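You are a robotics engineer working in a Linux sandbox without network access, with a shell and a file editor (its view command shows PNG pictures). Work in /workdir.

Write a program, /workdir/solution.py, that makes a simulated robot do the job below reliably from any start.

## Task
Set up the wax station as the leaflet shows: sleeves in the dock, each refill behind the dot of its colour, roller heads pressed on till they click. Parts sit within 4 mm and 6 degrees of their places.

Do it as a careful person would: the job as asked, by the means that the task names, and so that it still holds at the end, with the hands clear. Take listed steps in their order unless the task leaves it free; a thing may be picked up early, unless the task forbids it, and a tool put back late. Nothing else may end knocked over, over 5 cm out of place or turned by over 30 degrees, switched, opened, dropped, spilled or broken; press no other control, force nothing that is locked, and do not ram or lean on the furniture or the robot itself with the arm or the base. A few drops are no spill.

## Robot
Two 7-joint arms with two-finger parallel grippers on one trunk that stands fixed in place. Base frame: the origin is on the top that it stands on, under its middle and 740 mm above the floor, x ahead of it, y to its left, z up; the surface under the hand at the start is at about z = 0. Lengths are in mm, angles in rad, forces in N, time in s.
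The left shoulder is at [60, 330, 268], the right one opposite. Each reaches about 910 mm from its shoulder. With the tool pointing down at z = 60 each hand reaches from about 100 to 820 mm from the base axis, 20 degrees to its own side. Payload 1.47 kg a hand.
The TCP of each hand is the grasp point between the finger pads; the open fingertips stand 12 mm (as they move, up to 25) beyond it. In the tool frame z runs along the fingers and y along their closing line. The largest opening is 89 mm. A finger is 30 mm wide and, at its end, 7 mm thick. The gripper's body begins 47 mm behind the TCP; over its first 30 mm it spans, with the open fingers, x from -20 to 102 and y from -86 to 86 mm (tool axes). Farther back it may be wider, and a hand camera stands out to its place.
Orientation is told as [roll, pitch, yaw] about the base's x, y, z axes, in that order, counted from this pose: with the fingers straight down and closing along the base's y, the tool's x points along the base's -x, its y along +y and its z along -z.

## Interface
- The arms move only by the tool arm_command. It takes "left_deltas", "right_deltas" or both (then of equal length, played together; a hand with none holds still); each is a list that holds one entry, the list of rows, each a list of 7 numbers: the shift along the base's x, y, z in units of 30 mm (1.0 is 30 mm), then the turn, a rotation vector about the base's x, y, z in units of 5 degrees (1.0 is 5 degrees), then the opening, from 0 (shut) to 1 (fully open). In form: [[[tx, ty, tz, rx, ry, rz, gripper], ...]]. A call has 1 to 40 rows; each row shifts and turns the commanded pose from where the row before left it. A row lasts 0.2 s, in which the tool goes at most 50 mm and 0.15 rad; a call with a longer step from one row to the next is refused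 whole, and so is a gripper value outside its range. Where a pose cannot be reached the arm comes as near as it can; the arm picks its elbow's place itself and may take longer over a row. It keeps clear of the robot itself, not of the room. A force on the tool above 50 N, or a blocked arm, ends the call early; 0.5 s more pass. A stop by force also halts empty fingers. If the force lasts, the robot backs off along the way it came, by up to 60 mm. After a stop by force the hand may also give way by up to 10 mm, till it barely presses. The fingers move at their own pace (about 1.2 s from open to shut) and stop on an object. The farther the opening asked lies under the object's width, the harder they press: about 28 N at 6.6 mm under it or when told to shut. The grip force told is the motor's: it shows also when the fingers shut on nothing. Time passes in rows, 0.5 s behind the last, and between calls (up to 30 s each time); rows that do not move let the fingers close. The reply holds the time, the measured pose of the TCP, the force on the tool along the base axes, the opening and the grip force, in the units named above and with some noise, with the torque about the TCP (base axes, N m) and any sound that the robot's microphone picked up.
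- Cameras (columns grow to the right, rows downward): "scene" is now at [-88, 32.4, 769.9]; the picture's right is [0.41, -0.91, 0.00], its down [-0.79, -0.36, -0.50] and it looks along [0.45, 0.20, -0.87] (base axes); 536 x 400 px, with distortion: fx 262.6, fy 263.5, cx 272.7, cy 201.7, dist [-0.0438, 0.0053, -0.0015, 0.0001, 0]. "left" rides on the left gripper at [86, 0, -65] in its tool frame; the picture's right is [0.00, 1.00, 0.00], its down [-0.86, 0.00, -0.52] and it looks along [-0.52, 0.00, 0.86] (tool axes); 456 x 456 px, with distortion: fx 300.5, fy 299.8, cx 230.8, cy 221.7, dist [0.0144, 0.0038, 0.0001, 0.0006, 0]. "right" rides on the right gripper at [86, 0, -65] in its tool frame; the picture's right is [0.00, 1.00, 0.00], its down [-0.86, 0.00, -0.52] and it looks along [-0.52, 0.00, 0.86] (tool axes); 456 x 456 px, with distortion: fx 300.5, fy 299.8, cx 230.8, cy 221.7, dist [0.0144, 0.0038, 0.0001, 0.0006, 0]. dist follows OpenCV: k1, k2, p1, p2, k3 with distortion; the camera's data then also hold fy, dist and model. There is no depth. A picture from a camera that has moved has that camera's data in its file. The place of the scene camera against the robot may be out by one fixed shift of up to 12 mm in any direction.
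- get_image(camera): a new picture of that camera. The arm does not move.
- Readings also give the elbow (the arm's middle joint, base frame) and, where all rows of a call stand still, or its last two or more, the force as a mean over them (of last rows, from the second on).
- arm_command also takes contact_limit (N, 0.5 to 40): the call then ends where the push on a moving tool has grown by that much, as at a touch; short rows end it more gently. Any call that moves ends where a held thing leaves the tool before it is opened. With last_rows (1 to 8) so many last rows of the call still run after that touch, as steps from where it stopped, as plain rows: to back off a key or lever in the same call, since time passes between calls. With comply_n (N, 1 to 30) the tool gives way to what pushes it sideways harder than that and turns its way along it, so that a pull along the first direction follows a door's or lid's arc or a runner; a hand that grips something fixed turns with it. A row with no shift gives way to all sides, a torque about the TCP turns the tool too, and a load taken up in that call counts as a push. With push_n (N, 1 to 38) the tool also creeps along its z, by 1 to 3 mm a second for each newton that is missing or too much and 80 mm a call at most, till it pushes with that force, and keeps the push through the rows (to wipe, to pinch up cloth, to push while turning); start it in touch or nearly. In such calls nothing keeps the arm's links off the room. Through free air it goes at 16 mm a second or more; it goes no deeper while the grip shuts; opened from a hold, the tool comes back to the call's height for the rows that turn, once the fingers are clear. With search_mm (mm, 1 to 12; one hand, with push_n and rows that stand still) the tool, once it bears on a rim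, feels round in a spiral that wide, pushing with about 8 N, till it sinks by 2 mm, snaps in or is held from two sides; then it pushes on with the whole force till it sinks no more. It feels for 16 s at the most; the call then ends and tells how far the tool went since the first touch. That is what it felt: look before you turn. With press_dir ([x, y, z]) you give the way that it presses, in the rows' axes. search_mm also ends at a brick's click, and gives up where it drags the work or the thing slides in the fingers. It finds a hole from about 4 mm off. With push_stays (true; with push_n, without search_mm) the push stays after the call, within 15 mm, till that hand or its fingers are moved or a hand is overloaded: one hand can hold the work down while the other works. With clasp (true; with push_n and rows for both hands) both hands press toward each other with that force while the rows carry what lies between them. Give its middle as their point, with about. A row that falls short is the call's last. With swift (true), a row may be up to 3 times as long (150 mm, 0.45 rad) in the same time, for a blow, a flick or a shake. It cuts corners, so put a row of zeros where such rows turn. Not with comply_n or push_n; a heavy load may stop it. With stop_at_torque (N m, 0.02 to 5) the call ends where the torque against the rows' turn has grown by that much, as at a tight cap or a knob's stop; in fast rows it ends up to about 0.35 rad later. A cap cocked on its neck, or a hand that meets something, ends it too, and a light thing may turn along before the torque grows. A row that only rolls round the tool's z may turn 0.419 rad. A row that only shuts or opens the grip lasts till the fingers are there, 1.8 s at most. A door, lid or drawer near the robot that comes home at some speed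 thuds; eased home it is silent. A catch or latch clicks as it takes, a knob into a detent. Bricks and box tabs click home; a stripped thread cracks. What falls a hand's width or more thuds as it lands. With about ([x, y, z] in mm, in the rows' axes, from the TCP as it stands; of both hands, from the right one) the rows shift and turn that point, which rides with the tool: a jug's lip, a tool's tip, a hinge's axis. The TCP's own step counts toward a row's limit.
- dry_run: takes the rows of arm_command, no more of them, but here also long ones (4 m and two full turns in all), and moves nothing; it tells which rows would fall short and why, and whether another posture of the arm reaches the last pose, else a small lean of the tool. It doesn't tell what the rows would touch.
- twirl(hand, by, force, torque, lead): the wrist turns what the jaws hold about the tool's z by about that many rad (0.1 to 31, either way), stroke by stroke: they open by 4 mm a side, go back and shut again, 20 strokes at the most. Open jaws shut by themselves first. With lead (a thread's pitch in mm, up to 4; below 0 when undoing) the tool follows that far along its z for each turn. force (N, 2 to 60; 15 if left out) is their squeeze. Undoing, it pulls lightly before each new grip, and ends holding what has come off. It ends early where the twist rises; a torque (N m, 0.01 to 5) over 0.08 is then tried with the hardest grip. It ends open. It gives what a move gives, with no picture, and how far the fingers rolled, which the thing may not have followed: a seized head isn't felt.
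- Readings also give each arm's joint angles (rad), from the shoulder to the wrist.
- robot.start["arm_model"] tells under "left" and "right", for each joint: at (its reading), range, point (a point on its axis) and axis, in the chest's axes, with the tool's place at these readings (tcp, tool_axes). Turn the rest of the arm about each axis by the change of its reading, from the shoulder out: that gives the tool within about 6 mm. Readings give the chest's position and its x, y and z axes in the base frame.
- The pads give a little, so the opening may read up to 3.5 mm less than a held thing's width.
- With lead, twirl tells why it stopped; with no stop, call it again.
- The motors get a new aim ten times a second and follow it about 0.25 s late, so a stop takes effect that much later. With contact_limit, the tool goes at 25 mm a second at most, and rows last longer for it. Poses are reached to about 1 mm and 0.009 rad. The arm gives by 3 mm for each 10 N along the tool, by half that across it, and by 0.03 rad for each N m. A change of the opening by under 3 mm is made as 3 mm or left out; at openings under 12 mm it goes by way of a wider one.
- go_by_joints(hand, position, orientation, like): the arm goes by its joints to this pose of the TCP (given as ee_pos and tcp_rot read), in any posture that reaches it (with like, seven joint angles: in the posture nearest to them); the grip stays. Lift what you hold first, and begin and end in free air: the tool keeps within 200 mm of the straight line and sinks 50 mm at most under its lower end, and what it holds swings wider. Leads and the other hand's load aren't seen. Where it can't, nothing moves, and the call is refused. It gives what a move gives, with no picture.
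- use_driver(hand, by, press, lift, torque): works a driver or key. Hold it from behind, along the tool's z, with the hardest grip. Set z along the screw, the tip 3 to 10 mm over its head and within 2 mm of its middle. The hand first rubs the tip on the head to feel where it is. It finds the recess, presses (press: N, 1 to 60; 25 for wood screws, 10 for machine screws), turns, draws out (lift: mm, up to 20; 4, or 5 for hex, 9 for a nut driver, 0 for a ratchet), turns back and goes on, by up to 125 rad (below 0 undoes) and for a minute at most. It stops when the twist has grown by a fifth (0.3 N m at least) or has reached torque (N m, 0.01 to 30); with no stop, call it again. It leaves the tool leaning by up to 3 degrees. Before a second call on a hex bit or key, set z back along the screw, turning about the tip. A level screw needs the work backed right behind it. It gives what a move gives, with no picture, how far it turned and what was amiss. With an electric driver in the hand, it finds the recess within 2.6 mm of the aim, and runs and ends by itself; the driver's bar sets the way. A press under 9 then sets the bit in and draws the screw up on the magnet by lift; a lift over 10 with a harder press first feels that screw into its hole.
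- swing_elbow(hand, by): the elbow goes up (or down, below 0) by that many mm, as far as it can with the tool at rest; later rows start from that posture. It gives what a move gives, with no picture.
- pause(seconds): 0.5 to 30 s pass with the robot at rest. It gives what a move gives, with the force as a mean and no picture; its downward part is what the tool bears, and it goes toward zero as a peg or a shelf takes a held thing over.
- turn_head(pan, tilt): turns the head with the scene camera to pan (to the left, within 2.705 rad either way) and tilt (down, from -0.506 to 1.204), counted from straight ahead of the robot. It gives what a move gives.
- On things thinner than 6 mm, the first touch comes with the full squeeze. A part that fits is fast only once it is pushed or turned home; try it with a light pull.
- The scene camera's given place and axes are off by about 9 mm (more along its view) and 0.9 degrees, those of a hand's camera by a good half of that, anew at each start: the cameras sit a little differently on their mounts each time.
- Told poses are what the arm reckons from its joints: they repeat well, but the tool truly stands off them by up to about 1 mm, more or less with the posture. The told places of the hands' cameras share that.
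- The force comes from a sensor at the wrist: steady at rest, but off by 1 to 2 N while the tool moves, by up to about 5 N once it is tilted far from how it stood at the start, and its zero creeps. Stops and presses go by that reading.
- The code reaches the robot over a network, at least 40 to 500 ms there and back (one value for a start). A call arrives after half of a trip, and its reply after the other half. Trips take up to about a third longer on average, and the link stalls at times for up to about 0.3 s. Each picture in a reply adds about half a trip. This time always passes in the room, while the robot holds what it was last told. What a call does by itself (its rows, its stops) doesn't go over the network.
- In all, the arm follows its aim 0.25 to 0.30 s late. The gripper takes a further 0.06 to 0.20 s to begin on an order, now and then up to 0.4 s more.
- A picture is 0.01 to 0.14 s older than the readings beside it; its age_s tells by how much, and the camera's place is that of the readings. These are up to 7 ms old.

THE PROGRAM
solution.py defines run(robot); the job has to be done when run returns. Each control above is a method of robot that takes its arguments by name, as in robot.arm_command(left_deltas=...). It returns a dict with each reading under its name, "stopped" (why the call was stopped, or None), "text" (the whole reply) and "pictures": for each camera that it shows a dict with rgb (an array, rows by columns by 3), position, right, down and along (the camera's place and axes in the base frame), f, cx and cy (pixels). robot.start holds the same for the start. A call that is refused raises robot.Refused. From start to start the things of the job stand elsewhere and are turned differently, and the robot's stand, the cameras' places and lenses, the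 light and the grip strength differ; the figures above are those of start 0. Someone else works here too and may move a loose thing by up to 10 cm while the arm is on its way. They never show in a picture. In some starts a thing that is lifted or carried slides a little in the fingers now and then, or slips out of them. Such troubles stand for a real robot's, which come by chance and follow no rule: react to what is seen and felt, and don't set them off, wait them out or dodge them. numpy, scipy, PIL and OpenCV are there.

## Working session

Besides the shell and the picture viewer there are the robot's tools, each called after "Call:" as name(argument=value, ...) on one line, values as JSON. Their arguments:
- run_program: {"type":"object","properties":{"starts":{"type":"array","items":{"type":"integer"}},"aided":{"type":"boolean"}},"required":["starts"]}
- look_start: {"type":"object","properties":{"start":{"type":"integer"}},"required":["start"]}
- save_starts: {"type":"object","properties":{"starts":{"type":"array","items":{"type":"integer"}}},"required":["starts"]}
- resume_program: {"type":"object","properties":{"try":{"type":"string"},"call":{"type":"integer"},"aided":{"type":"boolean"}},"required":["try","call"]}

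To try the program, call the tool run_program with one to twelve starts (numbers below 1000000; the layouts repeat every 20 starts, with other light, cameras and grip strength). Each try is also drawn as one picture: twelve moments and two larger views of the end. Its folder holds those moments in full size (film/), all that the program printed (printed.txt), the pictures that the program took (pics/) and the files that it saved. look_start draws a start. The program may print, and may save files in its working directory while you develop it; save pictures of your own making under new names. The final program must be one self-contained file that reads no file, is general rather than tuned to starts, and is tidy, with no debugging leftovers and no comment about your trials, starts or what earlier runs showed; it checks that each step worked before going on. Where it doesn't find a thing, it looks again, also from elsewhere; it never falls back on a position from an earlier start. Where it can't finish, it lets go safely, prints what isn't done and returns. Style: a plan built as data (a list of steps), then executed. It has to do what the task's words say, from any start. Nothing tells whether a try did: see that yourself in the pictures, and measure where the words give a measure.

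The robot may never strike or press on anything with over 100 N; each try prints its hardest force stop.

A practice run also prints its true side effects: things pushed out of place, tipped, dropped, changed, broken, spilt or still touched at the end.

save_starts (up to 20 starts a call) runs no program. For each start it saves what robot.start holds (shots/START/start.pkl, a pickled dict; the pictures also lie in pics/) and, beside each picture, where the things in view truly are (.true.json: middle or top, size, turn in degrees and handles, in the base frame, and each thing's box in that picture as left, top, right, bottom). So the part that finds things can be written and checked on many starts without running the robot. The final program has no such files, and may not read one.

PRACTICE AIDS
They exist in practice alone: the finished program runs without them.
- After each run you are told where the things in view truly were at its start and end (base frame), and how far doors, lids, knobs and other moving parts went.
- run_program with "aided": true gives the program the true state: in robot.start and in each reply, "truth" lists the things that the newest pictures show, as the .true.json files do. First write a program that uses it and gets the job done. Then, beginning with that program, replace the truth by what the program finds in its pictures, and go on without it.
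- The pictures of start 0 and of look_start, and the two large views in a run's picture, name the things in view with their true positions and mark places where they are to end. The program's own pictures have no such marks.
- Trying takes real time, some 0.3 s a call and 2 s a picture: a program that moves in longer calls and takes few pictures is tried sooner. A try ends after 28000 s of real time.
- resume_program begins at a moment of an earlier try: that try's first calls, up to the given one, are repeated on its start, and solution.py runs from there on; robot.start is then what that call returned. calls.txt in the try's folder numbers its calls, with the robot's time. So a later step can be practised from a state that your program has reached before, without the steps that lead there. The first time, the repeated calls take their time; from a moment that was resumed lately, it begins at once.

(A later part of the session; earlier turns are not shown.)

Call:
run_program(starts=[0], aided=true)

```text
start 0: the program ran to its end; ended at 50 s after 36 calls; force stops 0; side effects: none; picture: runs/003_start0/film.png
truly, at the start (base frame, mm): wax heater dock middle [366.0, 193.0, 23.0], turned -73.0 degrees; heater sleeve middle [307.0, 586.0, 56.0], turned -101.0 degrees; honey wax refill middle [360.0, -90.0, 66.0], turned -90.0 degrees; heater sleeve middle [304.0, 477.0, 56.0], turned -95.0 degrees; aloe wax refill middle [360.0, -162.0, 66.0], turned -90.0 degrees; heater sleeve middle [320.0, 382.0, 56.0], turned -90.0 degrees; berry wax refill middle [360.0, -18.0, 66.0], turned -90.0 degrees; roller head middle [280.0, -10.0, 21.0], turned -90.0 degrees; roller head middle [280.0, -90.0, 21.0], turned -90.0 degrees; roller head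 middle [280.0, -170.0, 21.0], turned -90.0 degrees; wax refill board middle [320.0, -90.0, 15.0], turned -90.0 degrees; wax station leaflet middle [572.0, 220.0, 133.0], turned -93.0 degrees
truly, at the end (base frame, mm): wax heater dock middle [366.0, 193.0, 23.0], turned -73.0 degrees; heater sleeve middle [307.0, 586.0, 56.0], turned -101.0 degrees; honey wax refill middle [360.0, -90.0, 66.0], turned -90.0 degrees; heater sleeve middle [304.0, 477.0, 56.0], turned -95.0 degrees; aloe wax refill middle [360.0, -162.0, 66.0], turned -90.0 degrees; heater sleeve middle [320.0, 382.0, 56.0], turned -90.0 degrees; berry wax refill middle [360.0, -18.0, 66.0], turned -90.0 degrees; roller head middle [280.0, -10.0, 21.0], turned -90.0 degrees; roller head middle [280.0, -90.0, 21.0], turned -90.0 degrees; roller head middle [280.0, -170.0, 21.0], turned -90.0 degrees; wax refill board middle [320.0, -90.0, 15.0], turned -90.0 degrees; heater sleeve board middle [320.0, 470.0, 3.0], turned -90.0 degrees; wax station leaflet middle [572.0, 220.0, 133.0], turned -93.0 degrees
 F [0.2, -0.1, 0.2] T [0.01, 0.02, 0.01] gap 88.8 0.0 None []
left t 6.2 aim [497.  330.  286.7] at [496.5, 330.7, 286.5] [0.0, -0.524, 0.0] F [0.0, -0.1, 0.0] T [0.02, 0.0, 0.0] gap 88.8 0.1 None []
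left t 8.6 aim [497.  220.  286.7] at [496.7, 219.8, 287.3] [0.002, -0.524, 0.0] F [0.2, -0.2, 0.1] T [0.03, 0.05, 0.02] gap 88.8 0.1 None []
left t 11.6 aim [497.  110.  286.7] at [497.6, 111.0, 286.7] [0.0, -0.524, 0.0] F [-0.1, -0.1, 0.1] T [0.01, 0.0, 0.01] gap 88.8 0.1 None []
left t 14.6 aim [455.4 110.  177.4] at [455.5, 109.7, 178.1] [0.002, -0.44, 0.002] F [0.1, -0.2, 0.3] T [0.03, 0.03, 0.01] gap 88.8 0.1 None []
left t 16.8 aim [455.4 220.  177.4] at [455.1, 219.8, 178.1] [-0.002, -0.44, 0.002] F [-0.1, 0.1, -0.1] T [0.0, -0.01, -0.01] gap 88.8 0.1 None []
left t 19.0 aim [455.4 330.  177.4] at [455.3, 329.6, 178.1] [-0.002, -0.44, 0.002] F [0.0, 0.0, -0.1] T [0.0, 0.0, 0.01] gap 88.8 0.1 None []
left t 22.4 aim [382.2 218.1 185. ] at [382.8, 218.5, 185.1] [0.002, -0.004, 0.296] F [-0.2, 0.0, 0.1] T [0.0, -0.03, -0.01] gap 88.8 0.1 None []
left t 25.0 aim [398.5 204.8 150. ] at [399.6, 205.4, 150.5] [0.002, 0.539, 0.3] F [0.1, -0.2, 0.5] T [0.03, -0.03, -0.02] gap 88.8 0.1 None []
left t 27.6 aim [382.2 218.1 105. ] at [382.8, 218.7, 105.6] [-0.002, -0.002, 0.298] F [-0.3, 0.0, 0.0] T [0.01, -0.02, 0.01] gap 88.8 0.1 None []
left t 29.8 aim [386. 193. 185.] at [386.2, 193.6, 185.3] [-0.002, -0.004, 0.0] F [0.1, -0.1, 0.1] T [0.0, 0.02, 0.0] gap 88.8 0.1 None []
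left t 33.0 aim [306. 420. 155.] at [307.3, 419.5, 155.8] [0.0, 0.0, 0.002] F [-0.3, 0.1, 0.0] T [0.0, -0.03, 0.0] gap 88.8 0.1 None []
left t 35.7 aim [355.2 382.  160. ] at [355.9, 381.6, 160.3] [0.004, 0.541, 0.005] F [-0.3, 0.3, -0.1] T [-0.02, -0.03, 0.03] gap 88.8 0.1 None []
left t 38.4 aim [330. 400. 300.] at [330.3, 400.1, 300.4] [0.002, -0.002, 0.002] F [-0.2, 0.2, 0.0] T [-0.03, -0.02, 0.0] gap 88.8 0.1 None []
right t 40.5 aim [356. -90. 175.] at [356.0, -90.0, 175.1] [-0.003, 0.002, -0.002] F [0.3, -0.2, 0.3] T [0.05, 0.04, 0.0] gap 88.8 0.1 None []
right t 43.3 aim [390.2 -90.  180. ] at [390.1, -89.3, 179.8] [0.002, 0.543, 0.005] F [-0.4, 1.0, 0.1] T [-0.13, -0.09, 0.1] gap 88.8 0.1 None []
right t 45.9 aim [276. -90. 175.] at [275.4, -89.6, 174.3] [0.0, -0.002, -0.002] F [-0.2, -0.3, -0.3] T [0.04, -0.04, 0.0] gap 88.8 0.1 None []
right t 48.2 aim [276. -90.  75.] at [276.7, -89.5, 74.7] [-0.002, 0.003, 0.0] F [0.1, 0.3, -0.1] T [-0.04, 0.01, -0.01] gap 88.8 0.1 None []
taken
```

```bash
cd /workdir/runs/003_start0; ls . pics film; head -30 printed.txt; cat calls.txt | cut -c1-150 | head
```

```text
.:
calls.txt
film
film.png
pics
printed.txt
solution.py

film:
00_0s.png
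01_6s.png
02_12s.png
03_17s.png
04_22s.png
05_28s.png
06_28s.png
07_33s.png
08_38s.png
09_44s.png
10_49s.png
11_50s.png

pics:
000_left.json
000_left.png
000_right.json
000_right.png
000_scene.json
000_scene.png
003_left.json
003_left.png
006_left.json
006_left.png
008_left.json
008_left.png
011_left.json
011_left.png
013_left.json
013_left.png
016_left.json
016_left.png
018_left.json
018_left.png
021_left.json
021_left.png
023_left.json
023_left.png
026_left.json
026_left.png
030_left.json
030_left.png
032_left.json
032_left.png
036_right.json
036_right.png
038_right.json
038_right.png
041_right.json
041_right.png
043_right.json
043_right.png
044_scene.json
044_scene.png
right t 1.7 aim [ 350. -250.  330.] at [349.9, -249.8, 329.0] [0.002, 0.0, -0.002] F [0.3, -0.5, -0.5] T [0.07, 0.03, 0.0] gap 88.8 0.0 None []
time: 1.7
left_ee_pos: [359.5, 156.4, 352.6]
left_tcp_rot: [0.0, 0.0, 0.0]
left_wrist_force: [0.0, 0.0, -0.1]
left_wrist_torque: [-0.01, 0.0, 0.0]
left_finger_gap: 88.8
left_finger_force: 0.0
left_joint angles: [1.075, -0.496, -0.412, 2.107, -0.192, 1.497, -2.417]
left_elbow: [32.0, 425.0, 549.2]
right_ee_pos: [349.9, -249.8, 329.0]
right_tcp_rot: [0.002, 0.0, -0.002]
right_wrist_force: [0.3, -0.5, -0.5]
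right_wrist_torque: [0.07, 0.03, 0.0]
right_finger_gap: 88.8
right_finger_force: 0.0
right_joint angles: [0.942, -0.707, -0.463, 2.283, -0.293, 1.513, -2.543]
right_elbow: [-12.1, -469.0, 521.0]
right joints allow a turn about the tool's z of: [6.283, -1.745]
chest position: [0.1, -0.1, 267.9]
chest axes: [[1.0, -0.0001, 0.0], [0.0001, 1.0, 0.0], [0.0, 0.0, 1.0]]
head pan, tilt: [0.424, 1.049]
dict_keys(['stopped', 'text', 'time', 'left_ee_pos', 'left_tcp_rot', 'left_wrist_force', 'left_wrist_torque', 'left_finger_gap', 'left_finger_force', 'left_joint angles', 'left_elbow', 'right_ee_pos', 'right_tcp_rot', 'right_wrist_force', 'right_wrist_torque', 'right_finger_gap', 'right_finger_force', 'right_joint angles', 'right_elbow', "right joints allow a turn about the tool's z of", 'chest position', 'chest axes', 'head pan, tilt', 'truth', 'pictures']) dict_keys([])
left t 3.5 aim [375.4 220.  307.4] at [375.3, 220.3, 307.9] [-0.002, -0.44, 0.002] F [0.2, -0.1, 0.2] T [0.01, 0.02, 0.01] gap 88.8 0.0 None []
left t 6.2 aim [497.  330.  286.7] at [496.5, 330.7, 286.5] [0.0, -0.524, 0.0] F [0.0, -0.1, 0.0] T [0.02, 0.0, 0.0] gap 88.8 0.1 None []
left t 8.6 aim [497.  220.  286.7] at [496.7, 219.8, 287.3] [0.002, -0.524, 0.0] F [0.2, -0.2, 0.1] T [0.03, 0.05, 0.02] gap 88.8 0.1 None []
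left t 11.6 aim [497.  110.  286.7] at [497.6, 111.0, 286.7] [0.0, -0.524, 0.0] F [-0.1, -0.1, 0.1] T [0.01, 0.0, 0.01] gap 88.8 0.1 None []
left t 14.6 aim [455.4 110.  177.4] at [455.5, 109.7, 178.1] [0.002, -0.44, 0.002] F [0.1, -0.2, 0.3] T [0.03, 0.03, 0.01] gap 88.8 0.1 None []
left t 16.8 aim [455.4 220.  177.4] at [455.1, 219.8, 178.1] [-0.002, -0.44, 0.002] F [-0.1, 0.1, -0.1] T [0.0, -0.01, -0.01] gap 88.8 0.1 None []
left t 19.0 aim [455.4 330.  177.4] at [455.3, 329.6, 178.1] [-0.002, -0.44, 0.002] F [0.0, 0.0, -0.1] T [0.0, 0.0, 0.01] gap 88.8 0.1 None []
1 1.7 s arm_command
2 3.5 s arm_command
3 3.9 s get_image
4 6.2 s arm_command
5 6.6 s get_image
6 8.6 s arm_command
7 9.0 s get_image
8 11.6 s arm_command
9 12.0 s get_image
10 14.6 s arm_command
```

```bash
cd /workdir; cat > dev/mont.py <<'EOF'
import sys,cv2,numpy as np
# mont.py out cols scale files...
out,cols,sc=sys.argv[1],int(sys.argv[2]),float(sys.argv[3])
ims=[]
for f in sys.argv[4:]:
    im=cv2.imread(f).astype(np.float32)
    if 'left' in f or 'right' in f:
        im=im[::-1,::-1]; im=im*(245/np.percentile(im,99.5))
    im=cv2.resize(np.clip(im,0,255).astype(np.uint8),None,fx=sc,fy=sc,interpolation=cv2.INTER_CUBIC if sc>1 else cv2.INTER_AREA)
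    cv2.putText(im,f.split('/')[-1],(5,18),0,.6,(0,255,255),2)
    ims.append(im)
h=max(i.shape[0] for i in ims);w=max(i.shape[1] for i in ims)
ims=[cv2.copyMakeBorder(i,0,h-i.shape[0],0,w-i.shape[1],0) for i in ims]
while len(ims)%cols: ims.append(ims[0]*0)
cv2.imwrite(out,np.vstack([np.hstack(ims[i:i+cols]) for i in range(0,len(ims),cols)]))
EOF
P=runs/003_start0/pics; python3 dev/mont.py pics/a.png 2 1.8 $P/003_left.png $P/006_left.png $P/008_left.png $P/011_left.png;  python3 dev/mont.py pics/b.png 2 1.8 $P/013_left.png $P/016_left.png $P/018_left.png $P/021_left.png; python3 dev/mont.py pics/c.png 2 1.8 $P/023_left.png $P/026_left.png $P/030_left.png $P/032_left.png; python3 dev/mont.py pics/d.png 2 1.8 $P/0[34]*_right.png
```

```text
(no output)
```

View /workdir/pics/a.png

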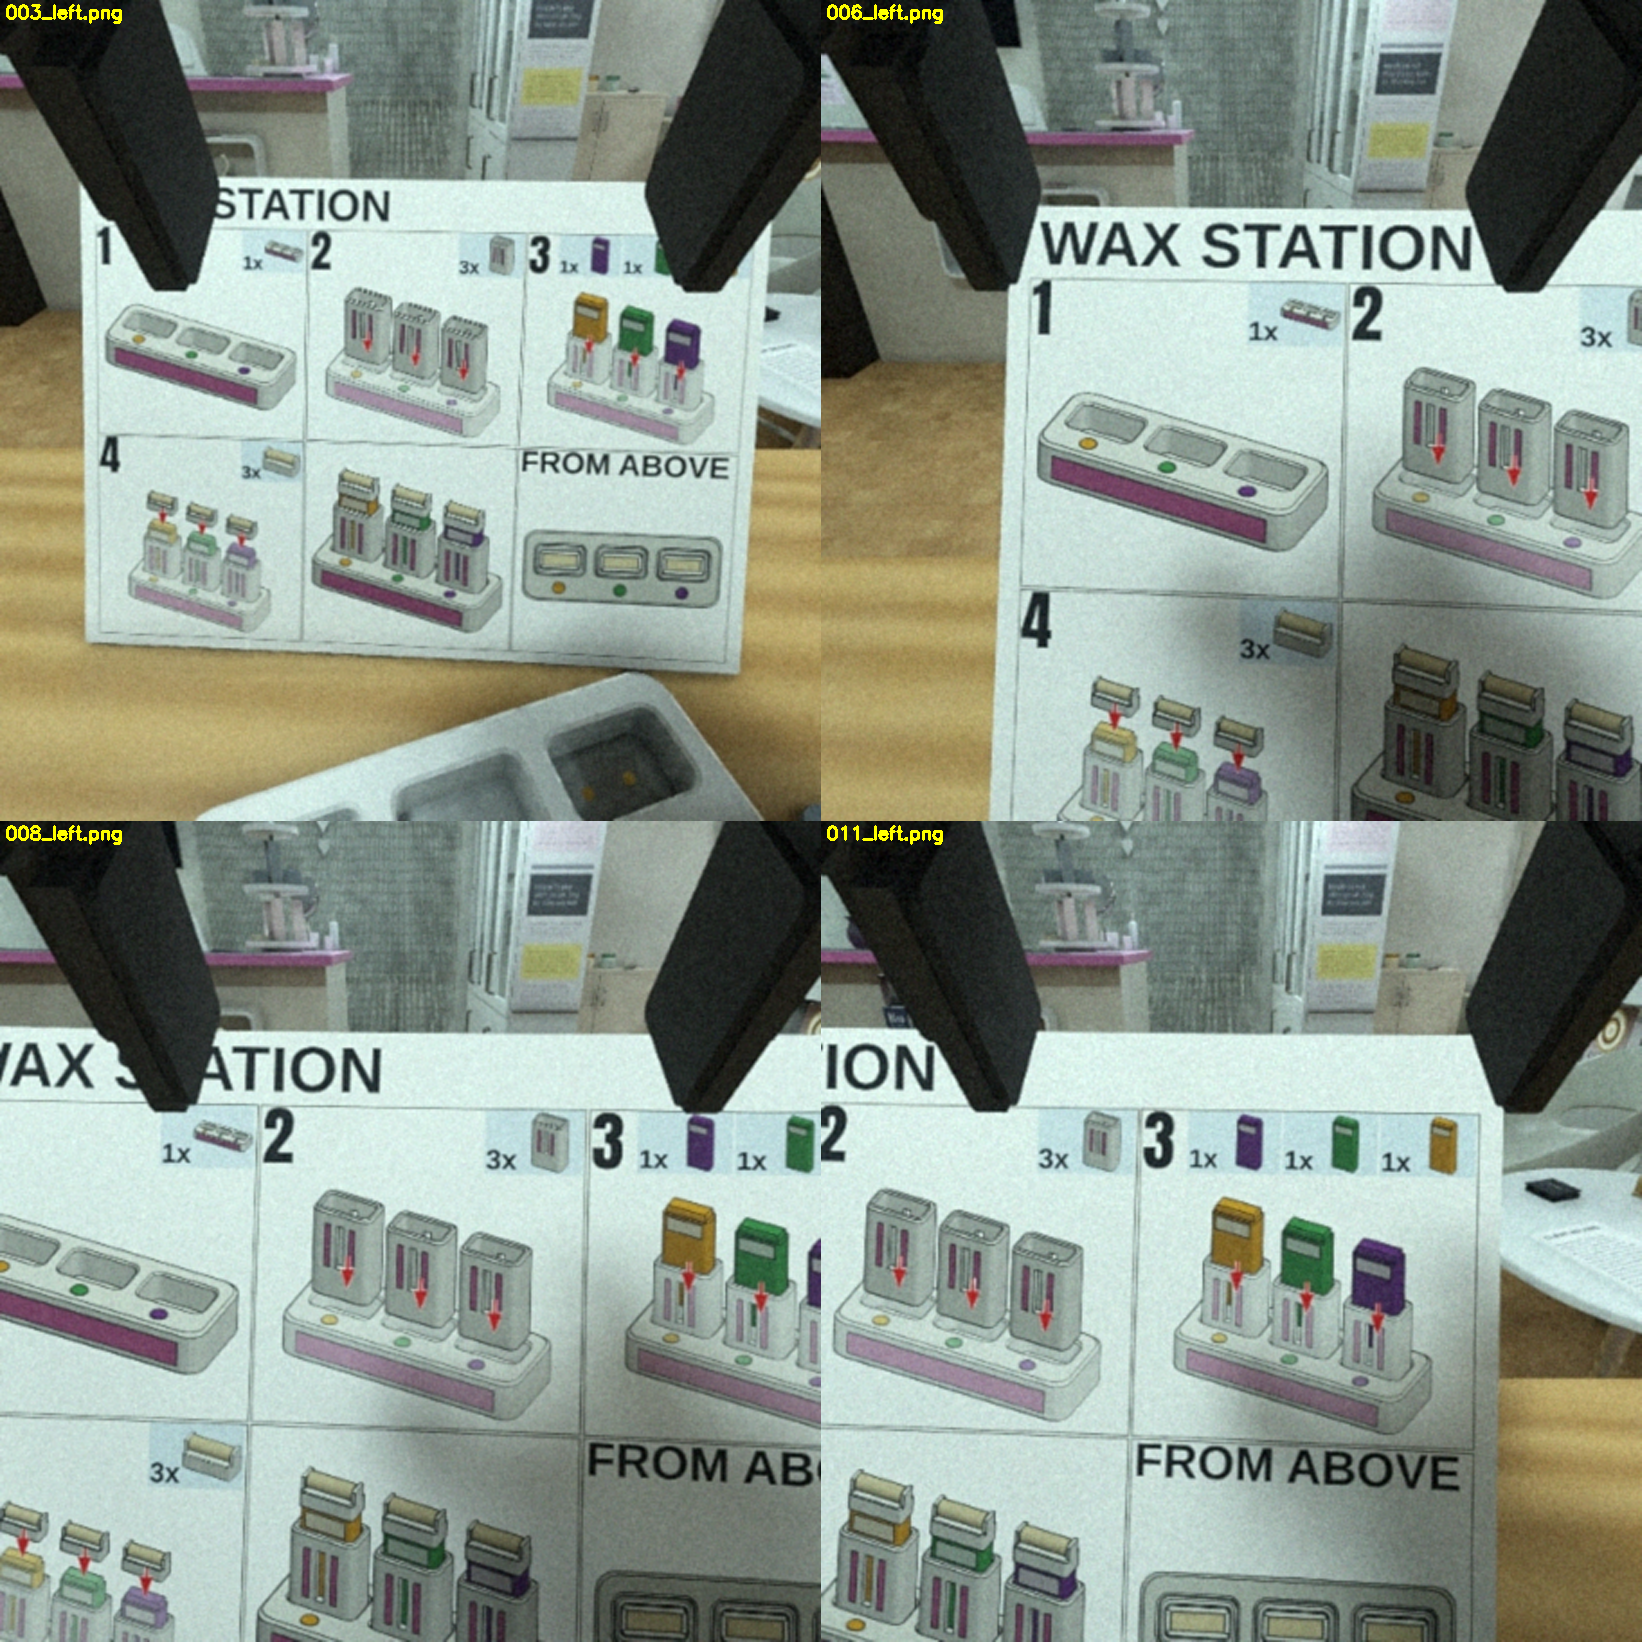

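View /workdir/pics/b.png

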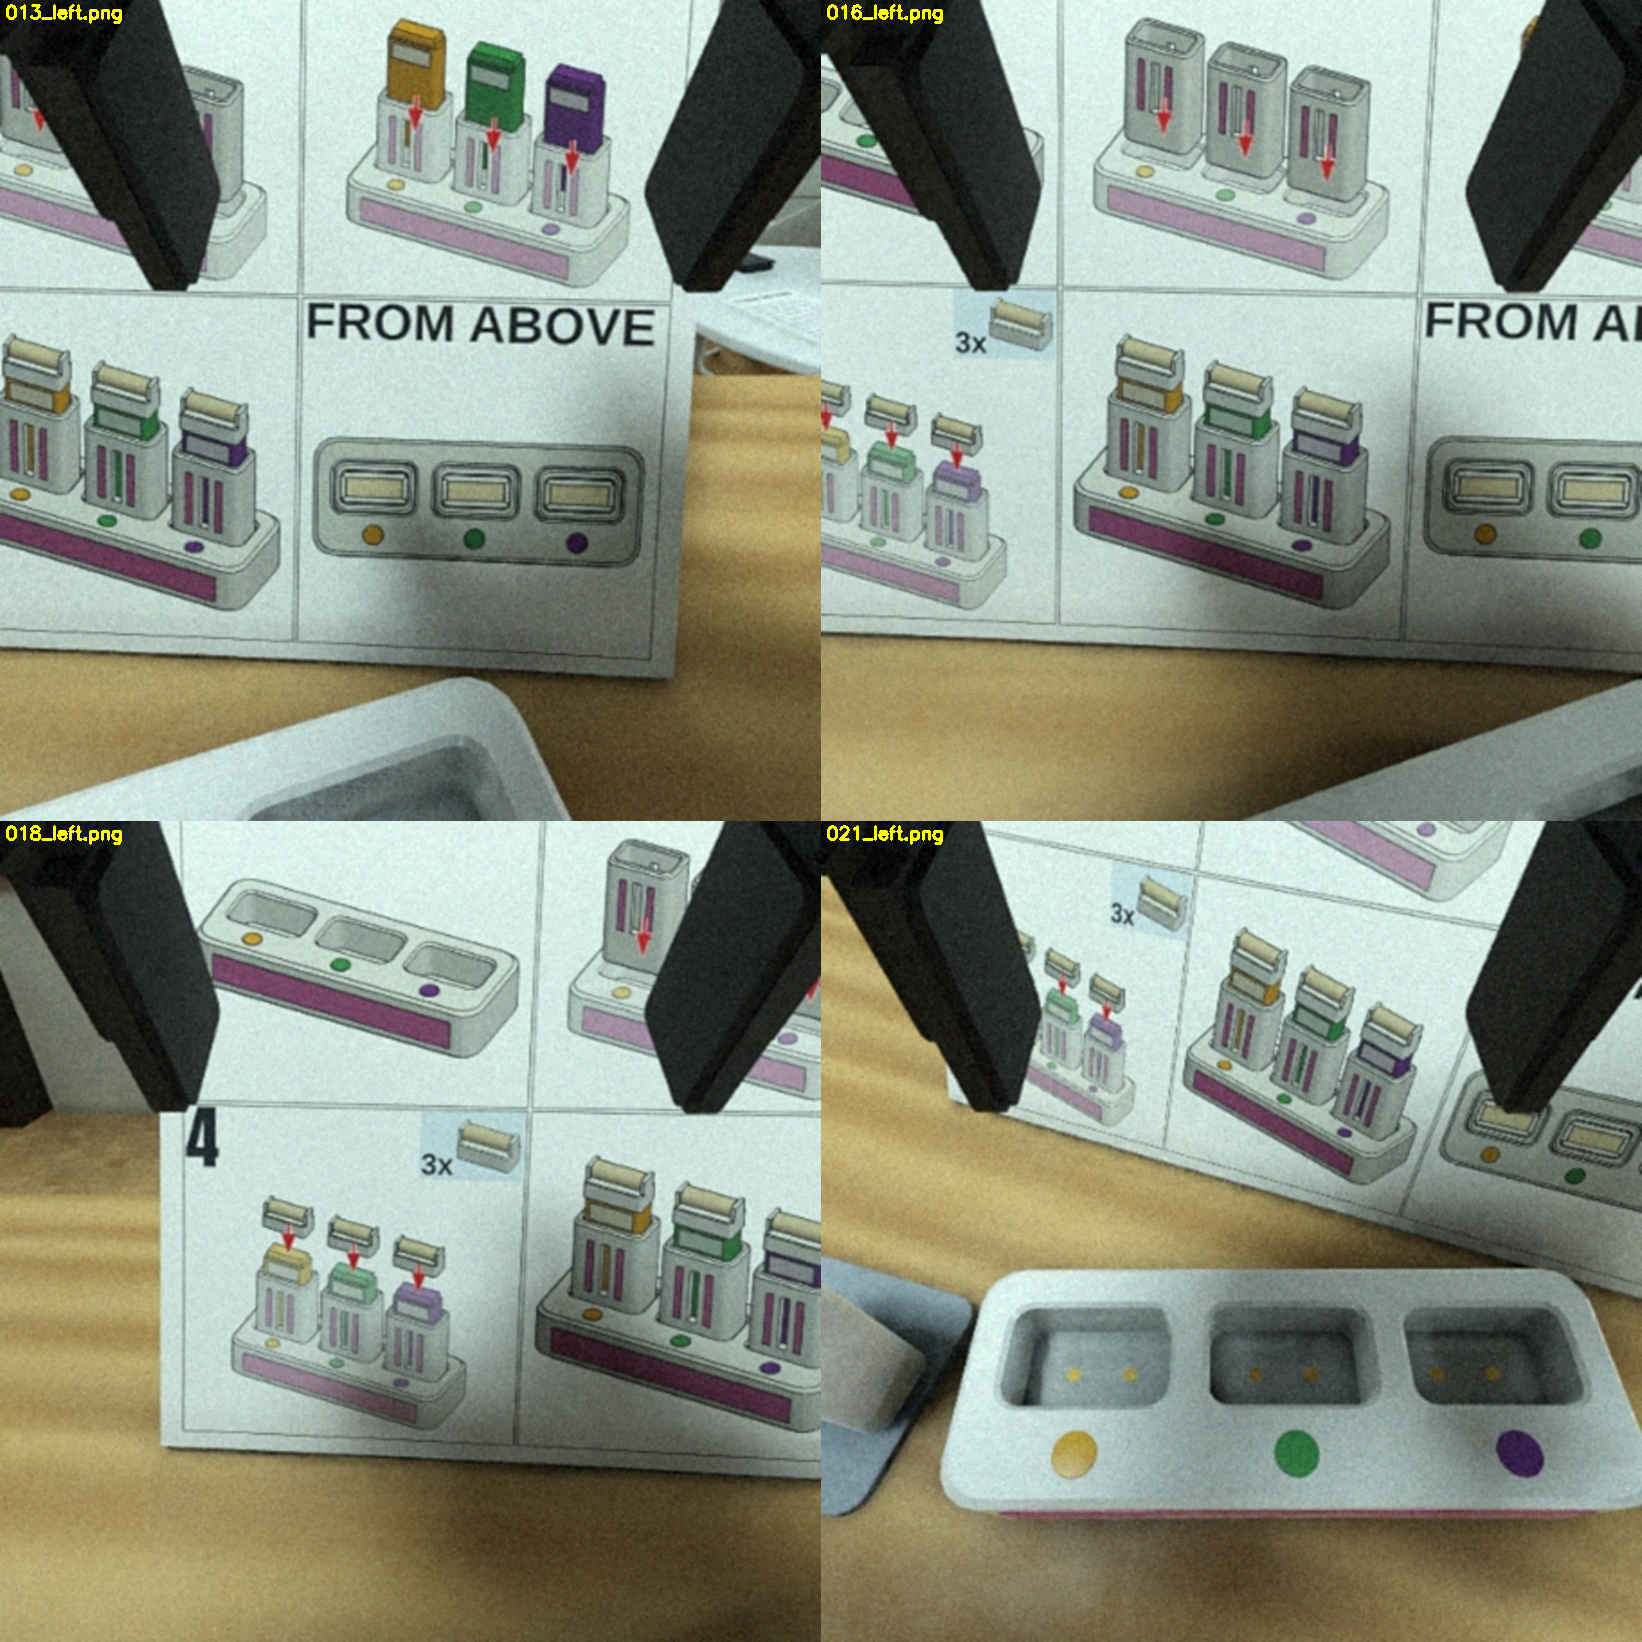

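View /workdir/pics/c.png

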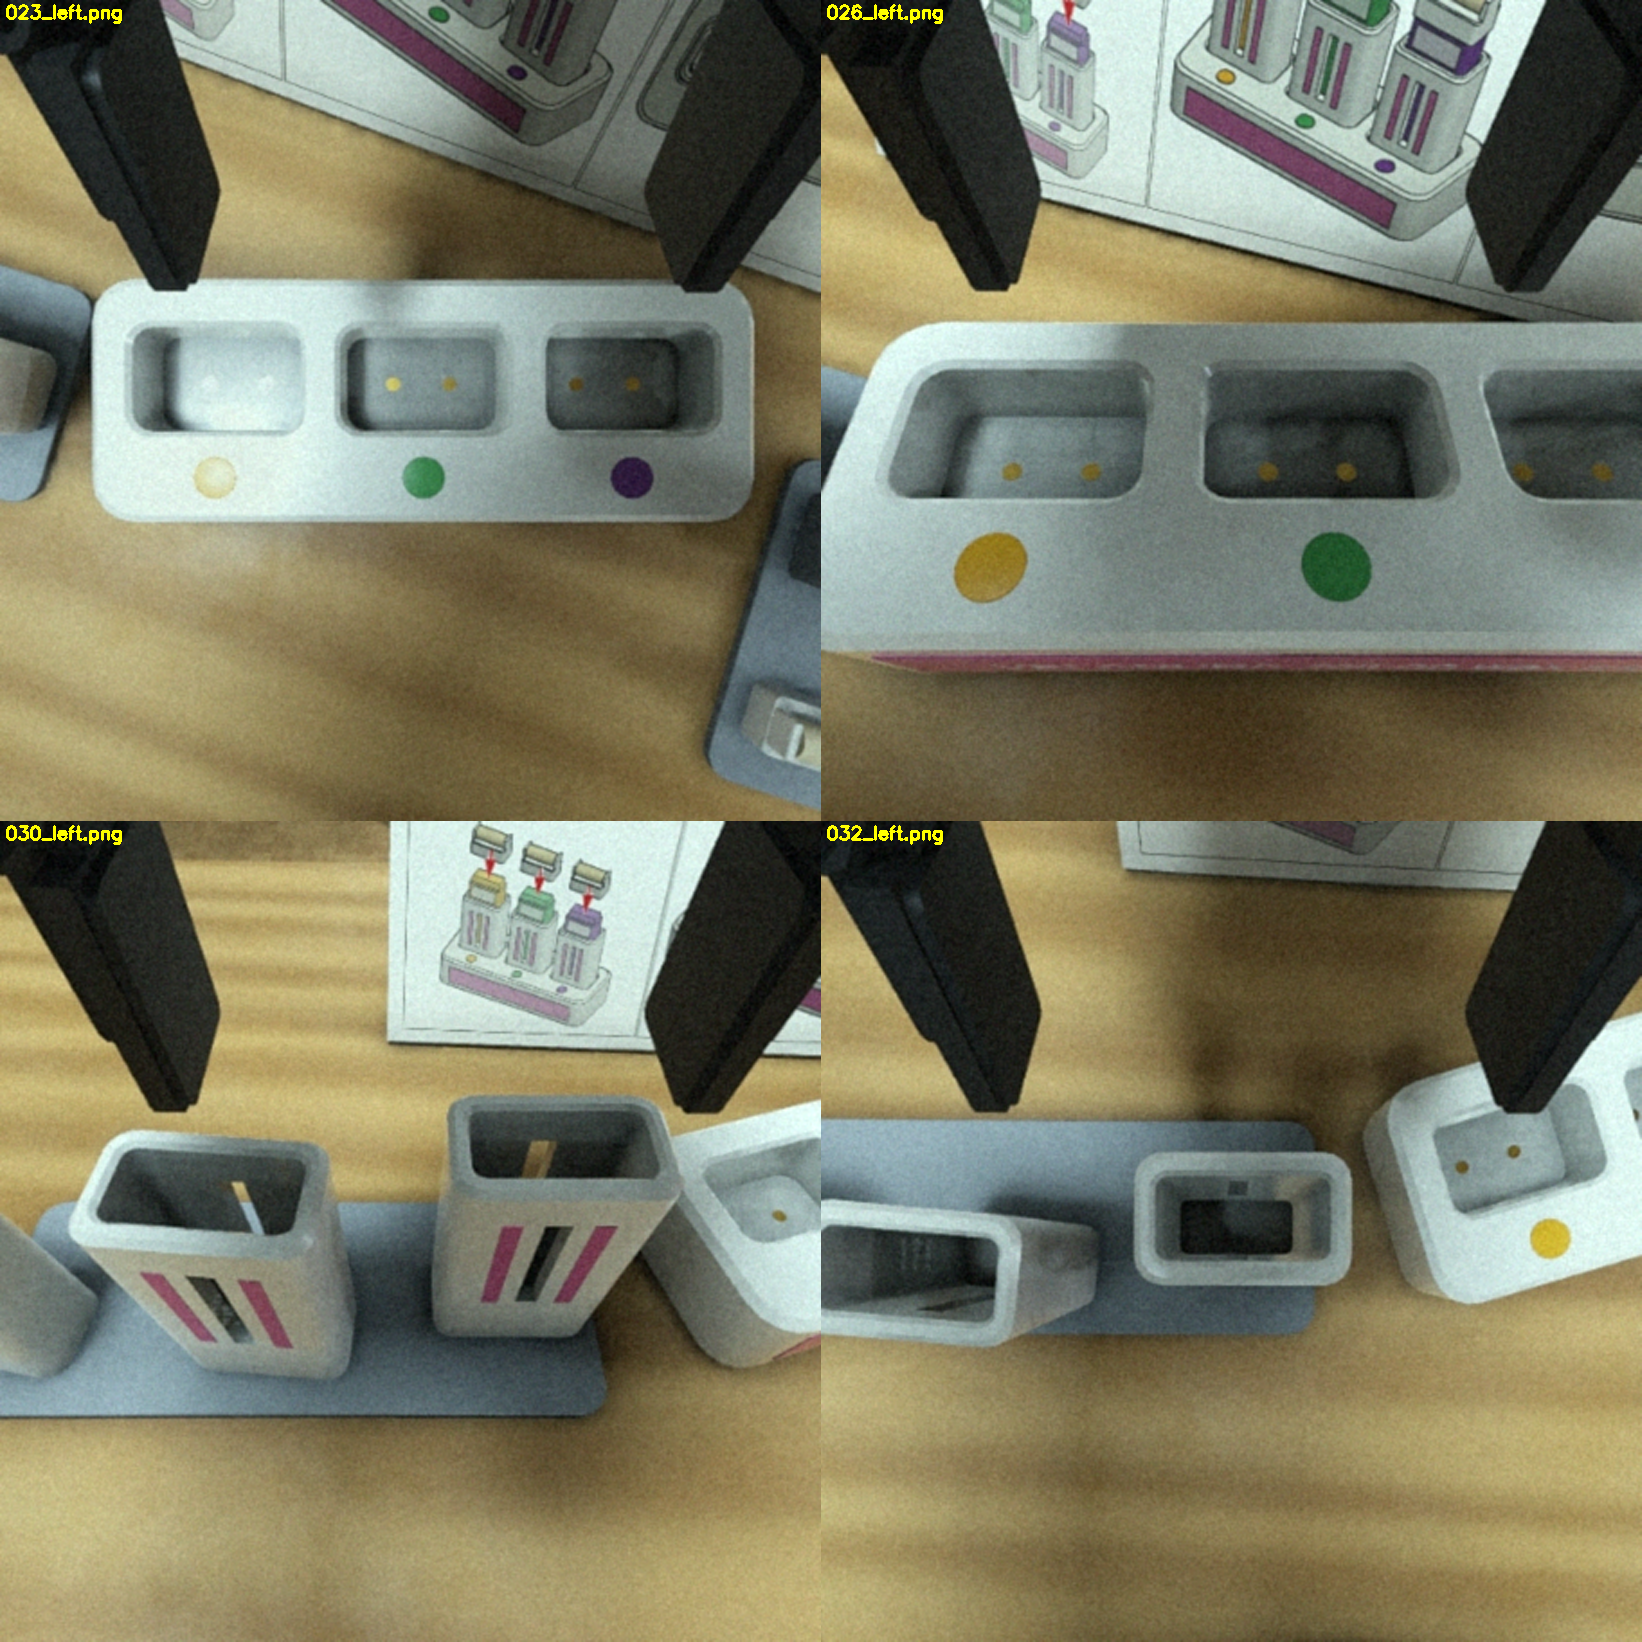

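View /workdir/pics/d.png

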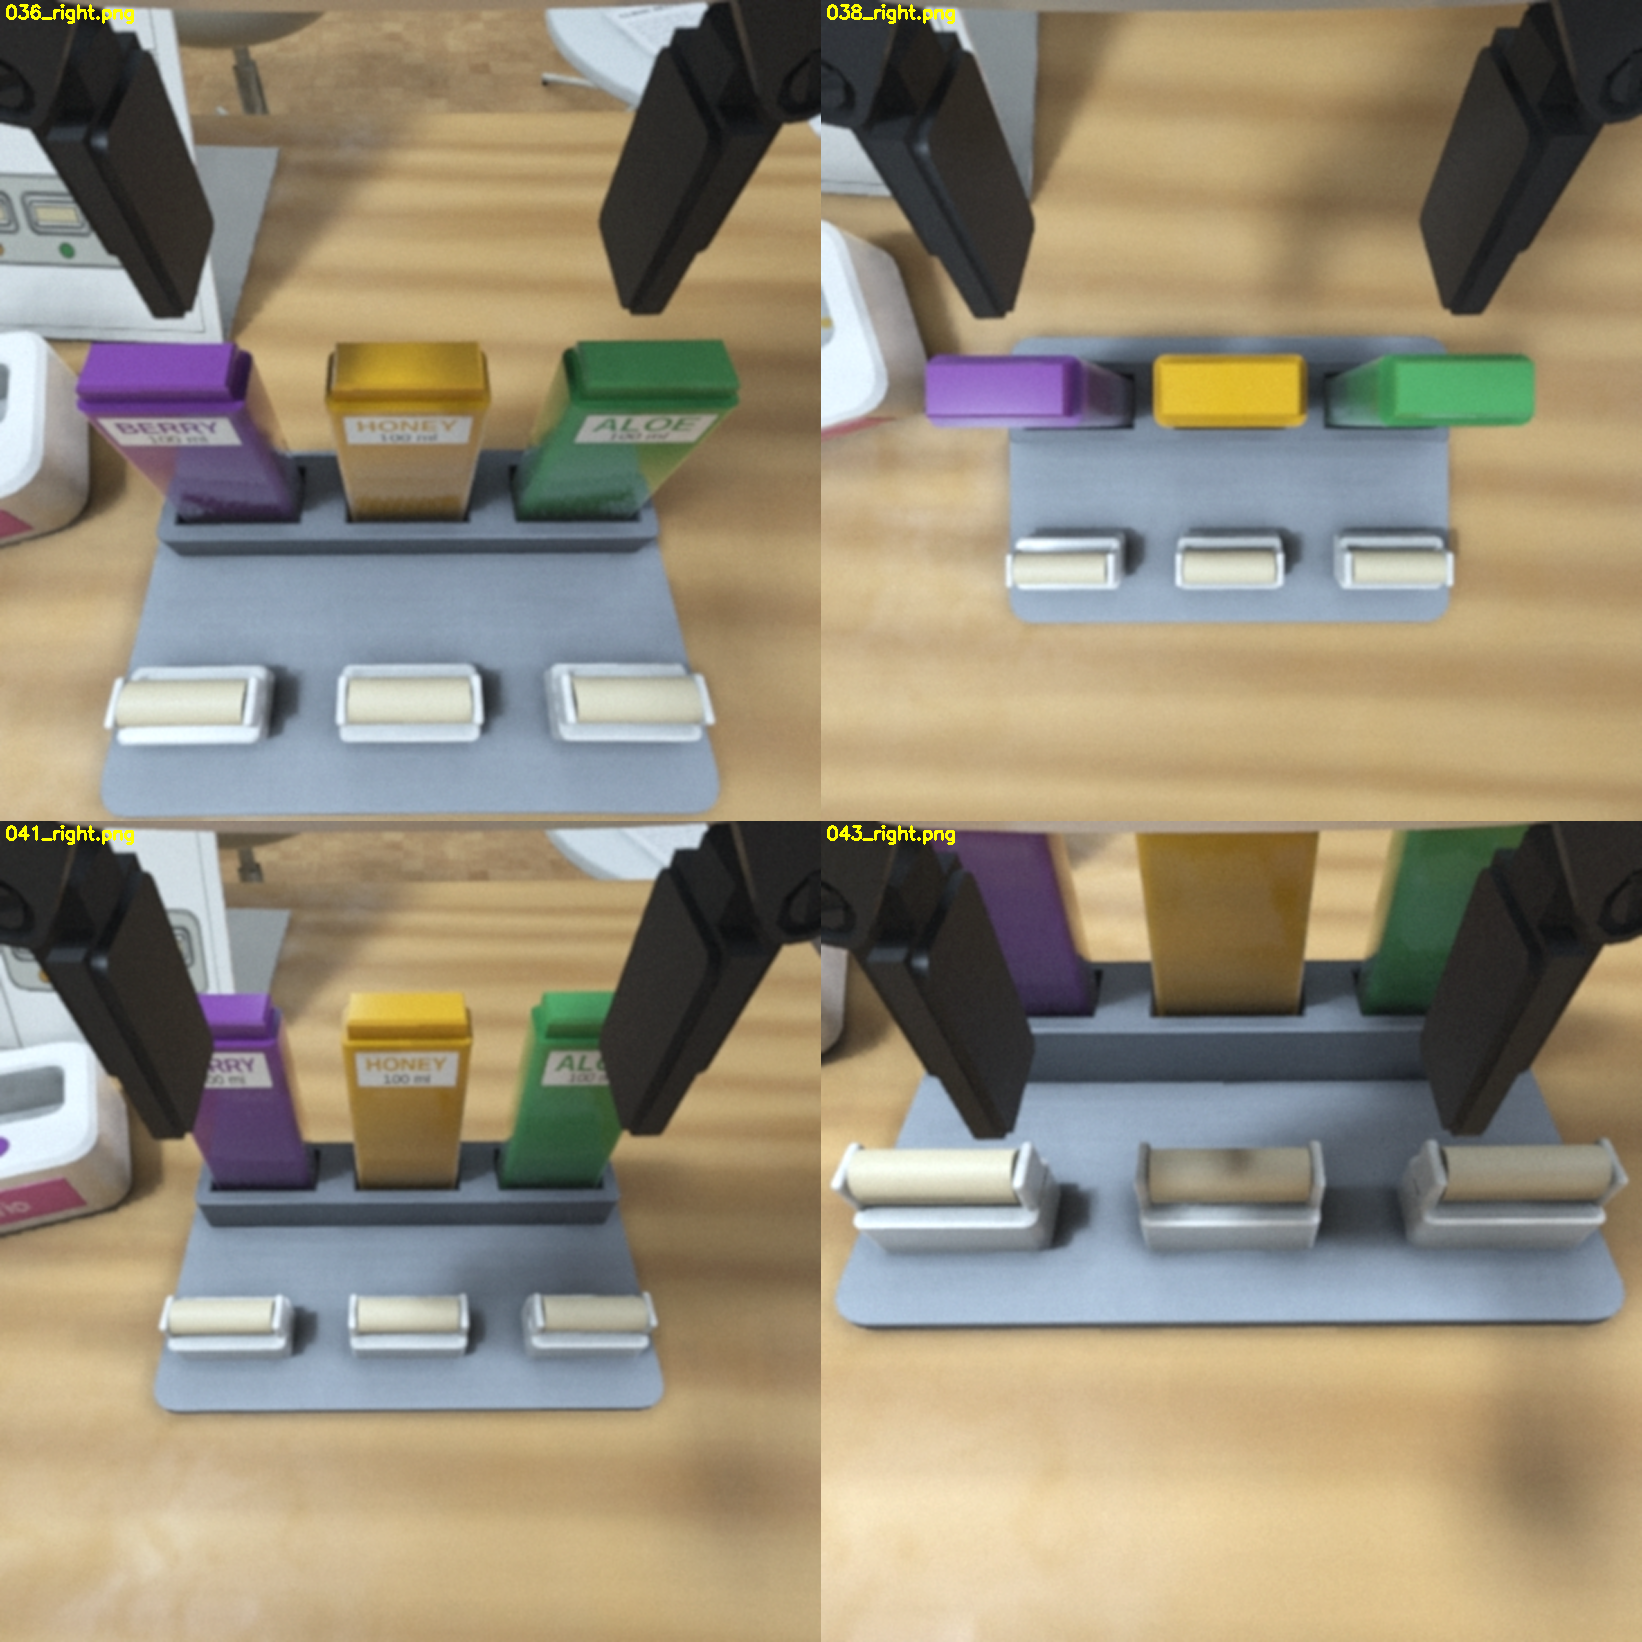

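View /workdir/runs/003_start0/film.png

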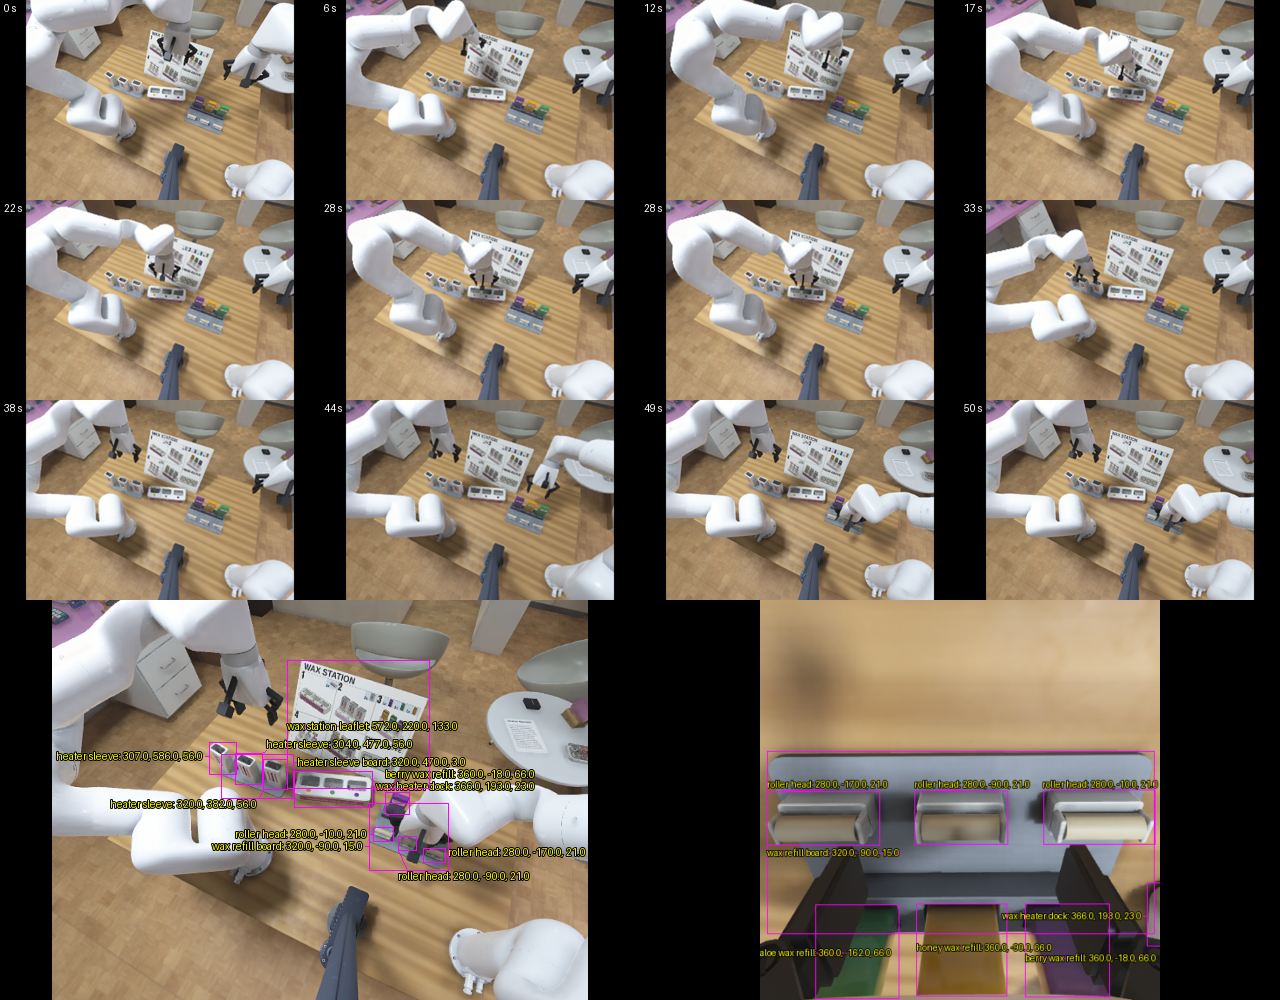

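```bash
cd /workdir; python3 -c "
import pickle,numpy as np,cv2
from scipy.spatial.transform import Rotation as Rot
R0=np.diag([-1.,1,-1])
for s in range(20):
    d=pickle.load(open(f'shots/{s}/start.pkl','rb'))
    o=[]
    for h in ('left','right'):
        p=d['pictures'][h]; R=Rot.from_euler('xyz',d[h+'_tcp_rot']).as_matrix()@R0
        o+=[(R.T@(p['position']-d[h+'_ee_pos'])).round(0),(R.T@p['along']).round(2),p['rgb'].shape[:2],p['f'],p['cx'],p['cy'],p['dist'][:2]]
    p=d['pictures']['scene']
    print(s,*o[:7],o[10],'|',p['position'],p['rgb'].shape[:2],p['f'])
ims=[]
for s in range(20):
    d=pickle.load(open(f'shots/{s}/start.pkl','rb'))
    for h in ('left','right'): ims.append(cv2.resize(d['pictures'][h]['rgb'][::-1,::-1,::-1],(200,200),interpolation=cv2.INTER_AREA))
cv2.imwrite('pics/a.png',np.vstack([np.hstack(ims[i:i+8]) for i in range(0,40,8)]))
"
```

```text
0 [ 87.  -0. -64.] [-0.52 -0.    0.86] (456, 456) 300.5 230.8 221.7 [0.0144 0.0038] 300.5 | [-88.   32.4 769.9] (400, 536) 262.6
1 [ 87.   0. -64.] [-0.52  0.    0.86] (456, 456) 300.5 230.8 221.7 [0.0144 0.0038] 300.5 | [-82.2   8.9 769.5] (400, 536) 265.2
2 [ 87.   0. -64.] [-0.52  0.    0.86] (456, 456) 300.5 230.8 221.7 [0.0144 0.0038] 300.5 | [-96.7  14.3 759.1] (400, 536) 275.5
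3 [ 87.  -0. -64.] [-0.52  0.    0.86] (456, 456) 300.5 230.8 221.7 [0.0144 0.0038] 300.5 | [-82.6  23.3 771.8] (400, 536) 261.1
4 [ 87.  -0. -64.] [-0.52  0.    0.86] (456, 456) 300.5 230.8 221.7 [0.0144 0.0038] 300.5 | [-86.3  28.5 770.1] (400, 536) 301.8
5 [ 87.   0. -64.] [-0.52 -0.    0.86] (456, 456) 300.5 230.8 221.7 [0.0144 0.0038] 300.5 | [-82.9  20.4 770.7] (400, 536) 232.3
6 [ 87.   0. -64.] [-0.52 -0.    0.86] (456, 456) 300.5 230.8 221.7 [0.0144 0.0038] 300.5 | [-73.   13.4 779.2] (400, 536) 286.1
7 [ 87.   0. -65.] [-0.52  0.    0.86] (456, 456) 300.5 230.8 221.7 [0.0144 0.0038] 300.5 | [-89.8  32.3 768.5] (400, 536) 235.3
8 [ 87.   0. -64.] [-0.52 -0.    0.86] (456, 456) 300.5 230.8 221.7 [0.0144 0.0038] 300.5 | [-87.8  31.1 769.7] (400, 536) 276.3
9 [ 87.  -0. -64.] [-0.52  0.    0.86] (456, 456) 300.5 230.8 221.7 [0.0144 0.0038] 300.5 | [-84.7  28.  771.2] (400, 536) 290.1
10 [ 87.   0. -64.] [-0.52 -0.    0.86] (456, 456) 300.5 230.8 221.7 [0.0144 0.0038] 300.5 | [-85.7  24.5 769.3] (400, 536) 294.8
11 [ 87.  -0. -64.] [-0.52  0.    0.86] (456, 456) 300.5 230.8 221.7 [0.0144 0.0038] 300.5 | [-85.8  27.6 770.3] (400, 536) 300.5
12 [ 87.   0. -64.] [-0.52 -0.    0.86] (456, 456) 300.5 230.8 221.7 [0.0144 0.0038] 300.5 | [-85.7  24.1 769.2] (400, 536) 245.8
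13 [ 87.   0. -65.] [-0.52 -0.    0.86] (456, 456) 300.5 230.8 221.7 [0.0144 0.0038] 300.5 | [-84.6  39.2 776. ] (400, 536) 228.3
14 [ 87.  -0. -64.] [-0.52  0.    0.85] (456, 456) 300.5 230.8 221.7 [0.0144 0.0038] 300.5 | [-85.4  25.2 769.8] (400, 536) 286.2
15 [ 87.   0. -65.] [-0.52  0.    0.86] (456, 456) 300.5 230.8 221.7 [0.0144 0.0038] 300.5 | [-83.5  24.2 771.1] (400, 536) 292.2
16 [ 87.   0. -65.] [-0.52 -0.    0.86] (456, 456) 300.5 230.8 221.7 [0.0144 0.0038] 300.5 | [-90.6  29.8 767.1] (400, 536) 231.1
17 [ 87.   0. -64.] [-0.52 -0.    0.86] (456, 456) 300.5 230.8 221.7 [0.0144 0.0038] 300.5 | [-87.5  29.1 769.2] (400, 536) 293.9
18 [ 87.   0. -64.] [-0.52 -0.    0.86] (456, 456) 300.5 230.8 221.7 [0.0144 0.0038] 300.5 | [-81.9  15.3 770.5] (400, 536) 280.7
19 [ 87.   0. -65.] [-0.52 -0.    0.86] (456, 456) 300.5 230.8 221.7 [0.0144 0.0038] 300.5 | [-83.1  16.3 769.7] (400, 536) 289.4
```

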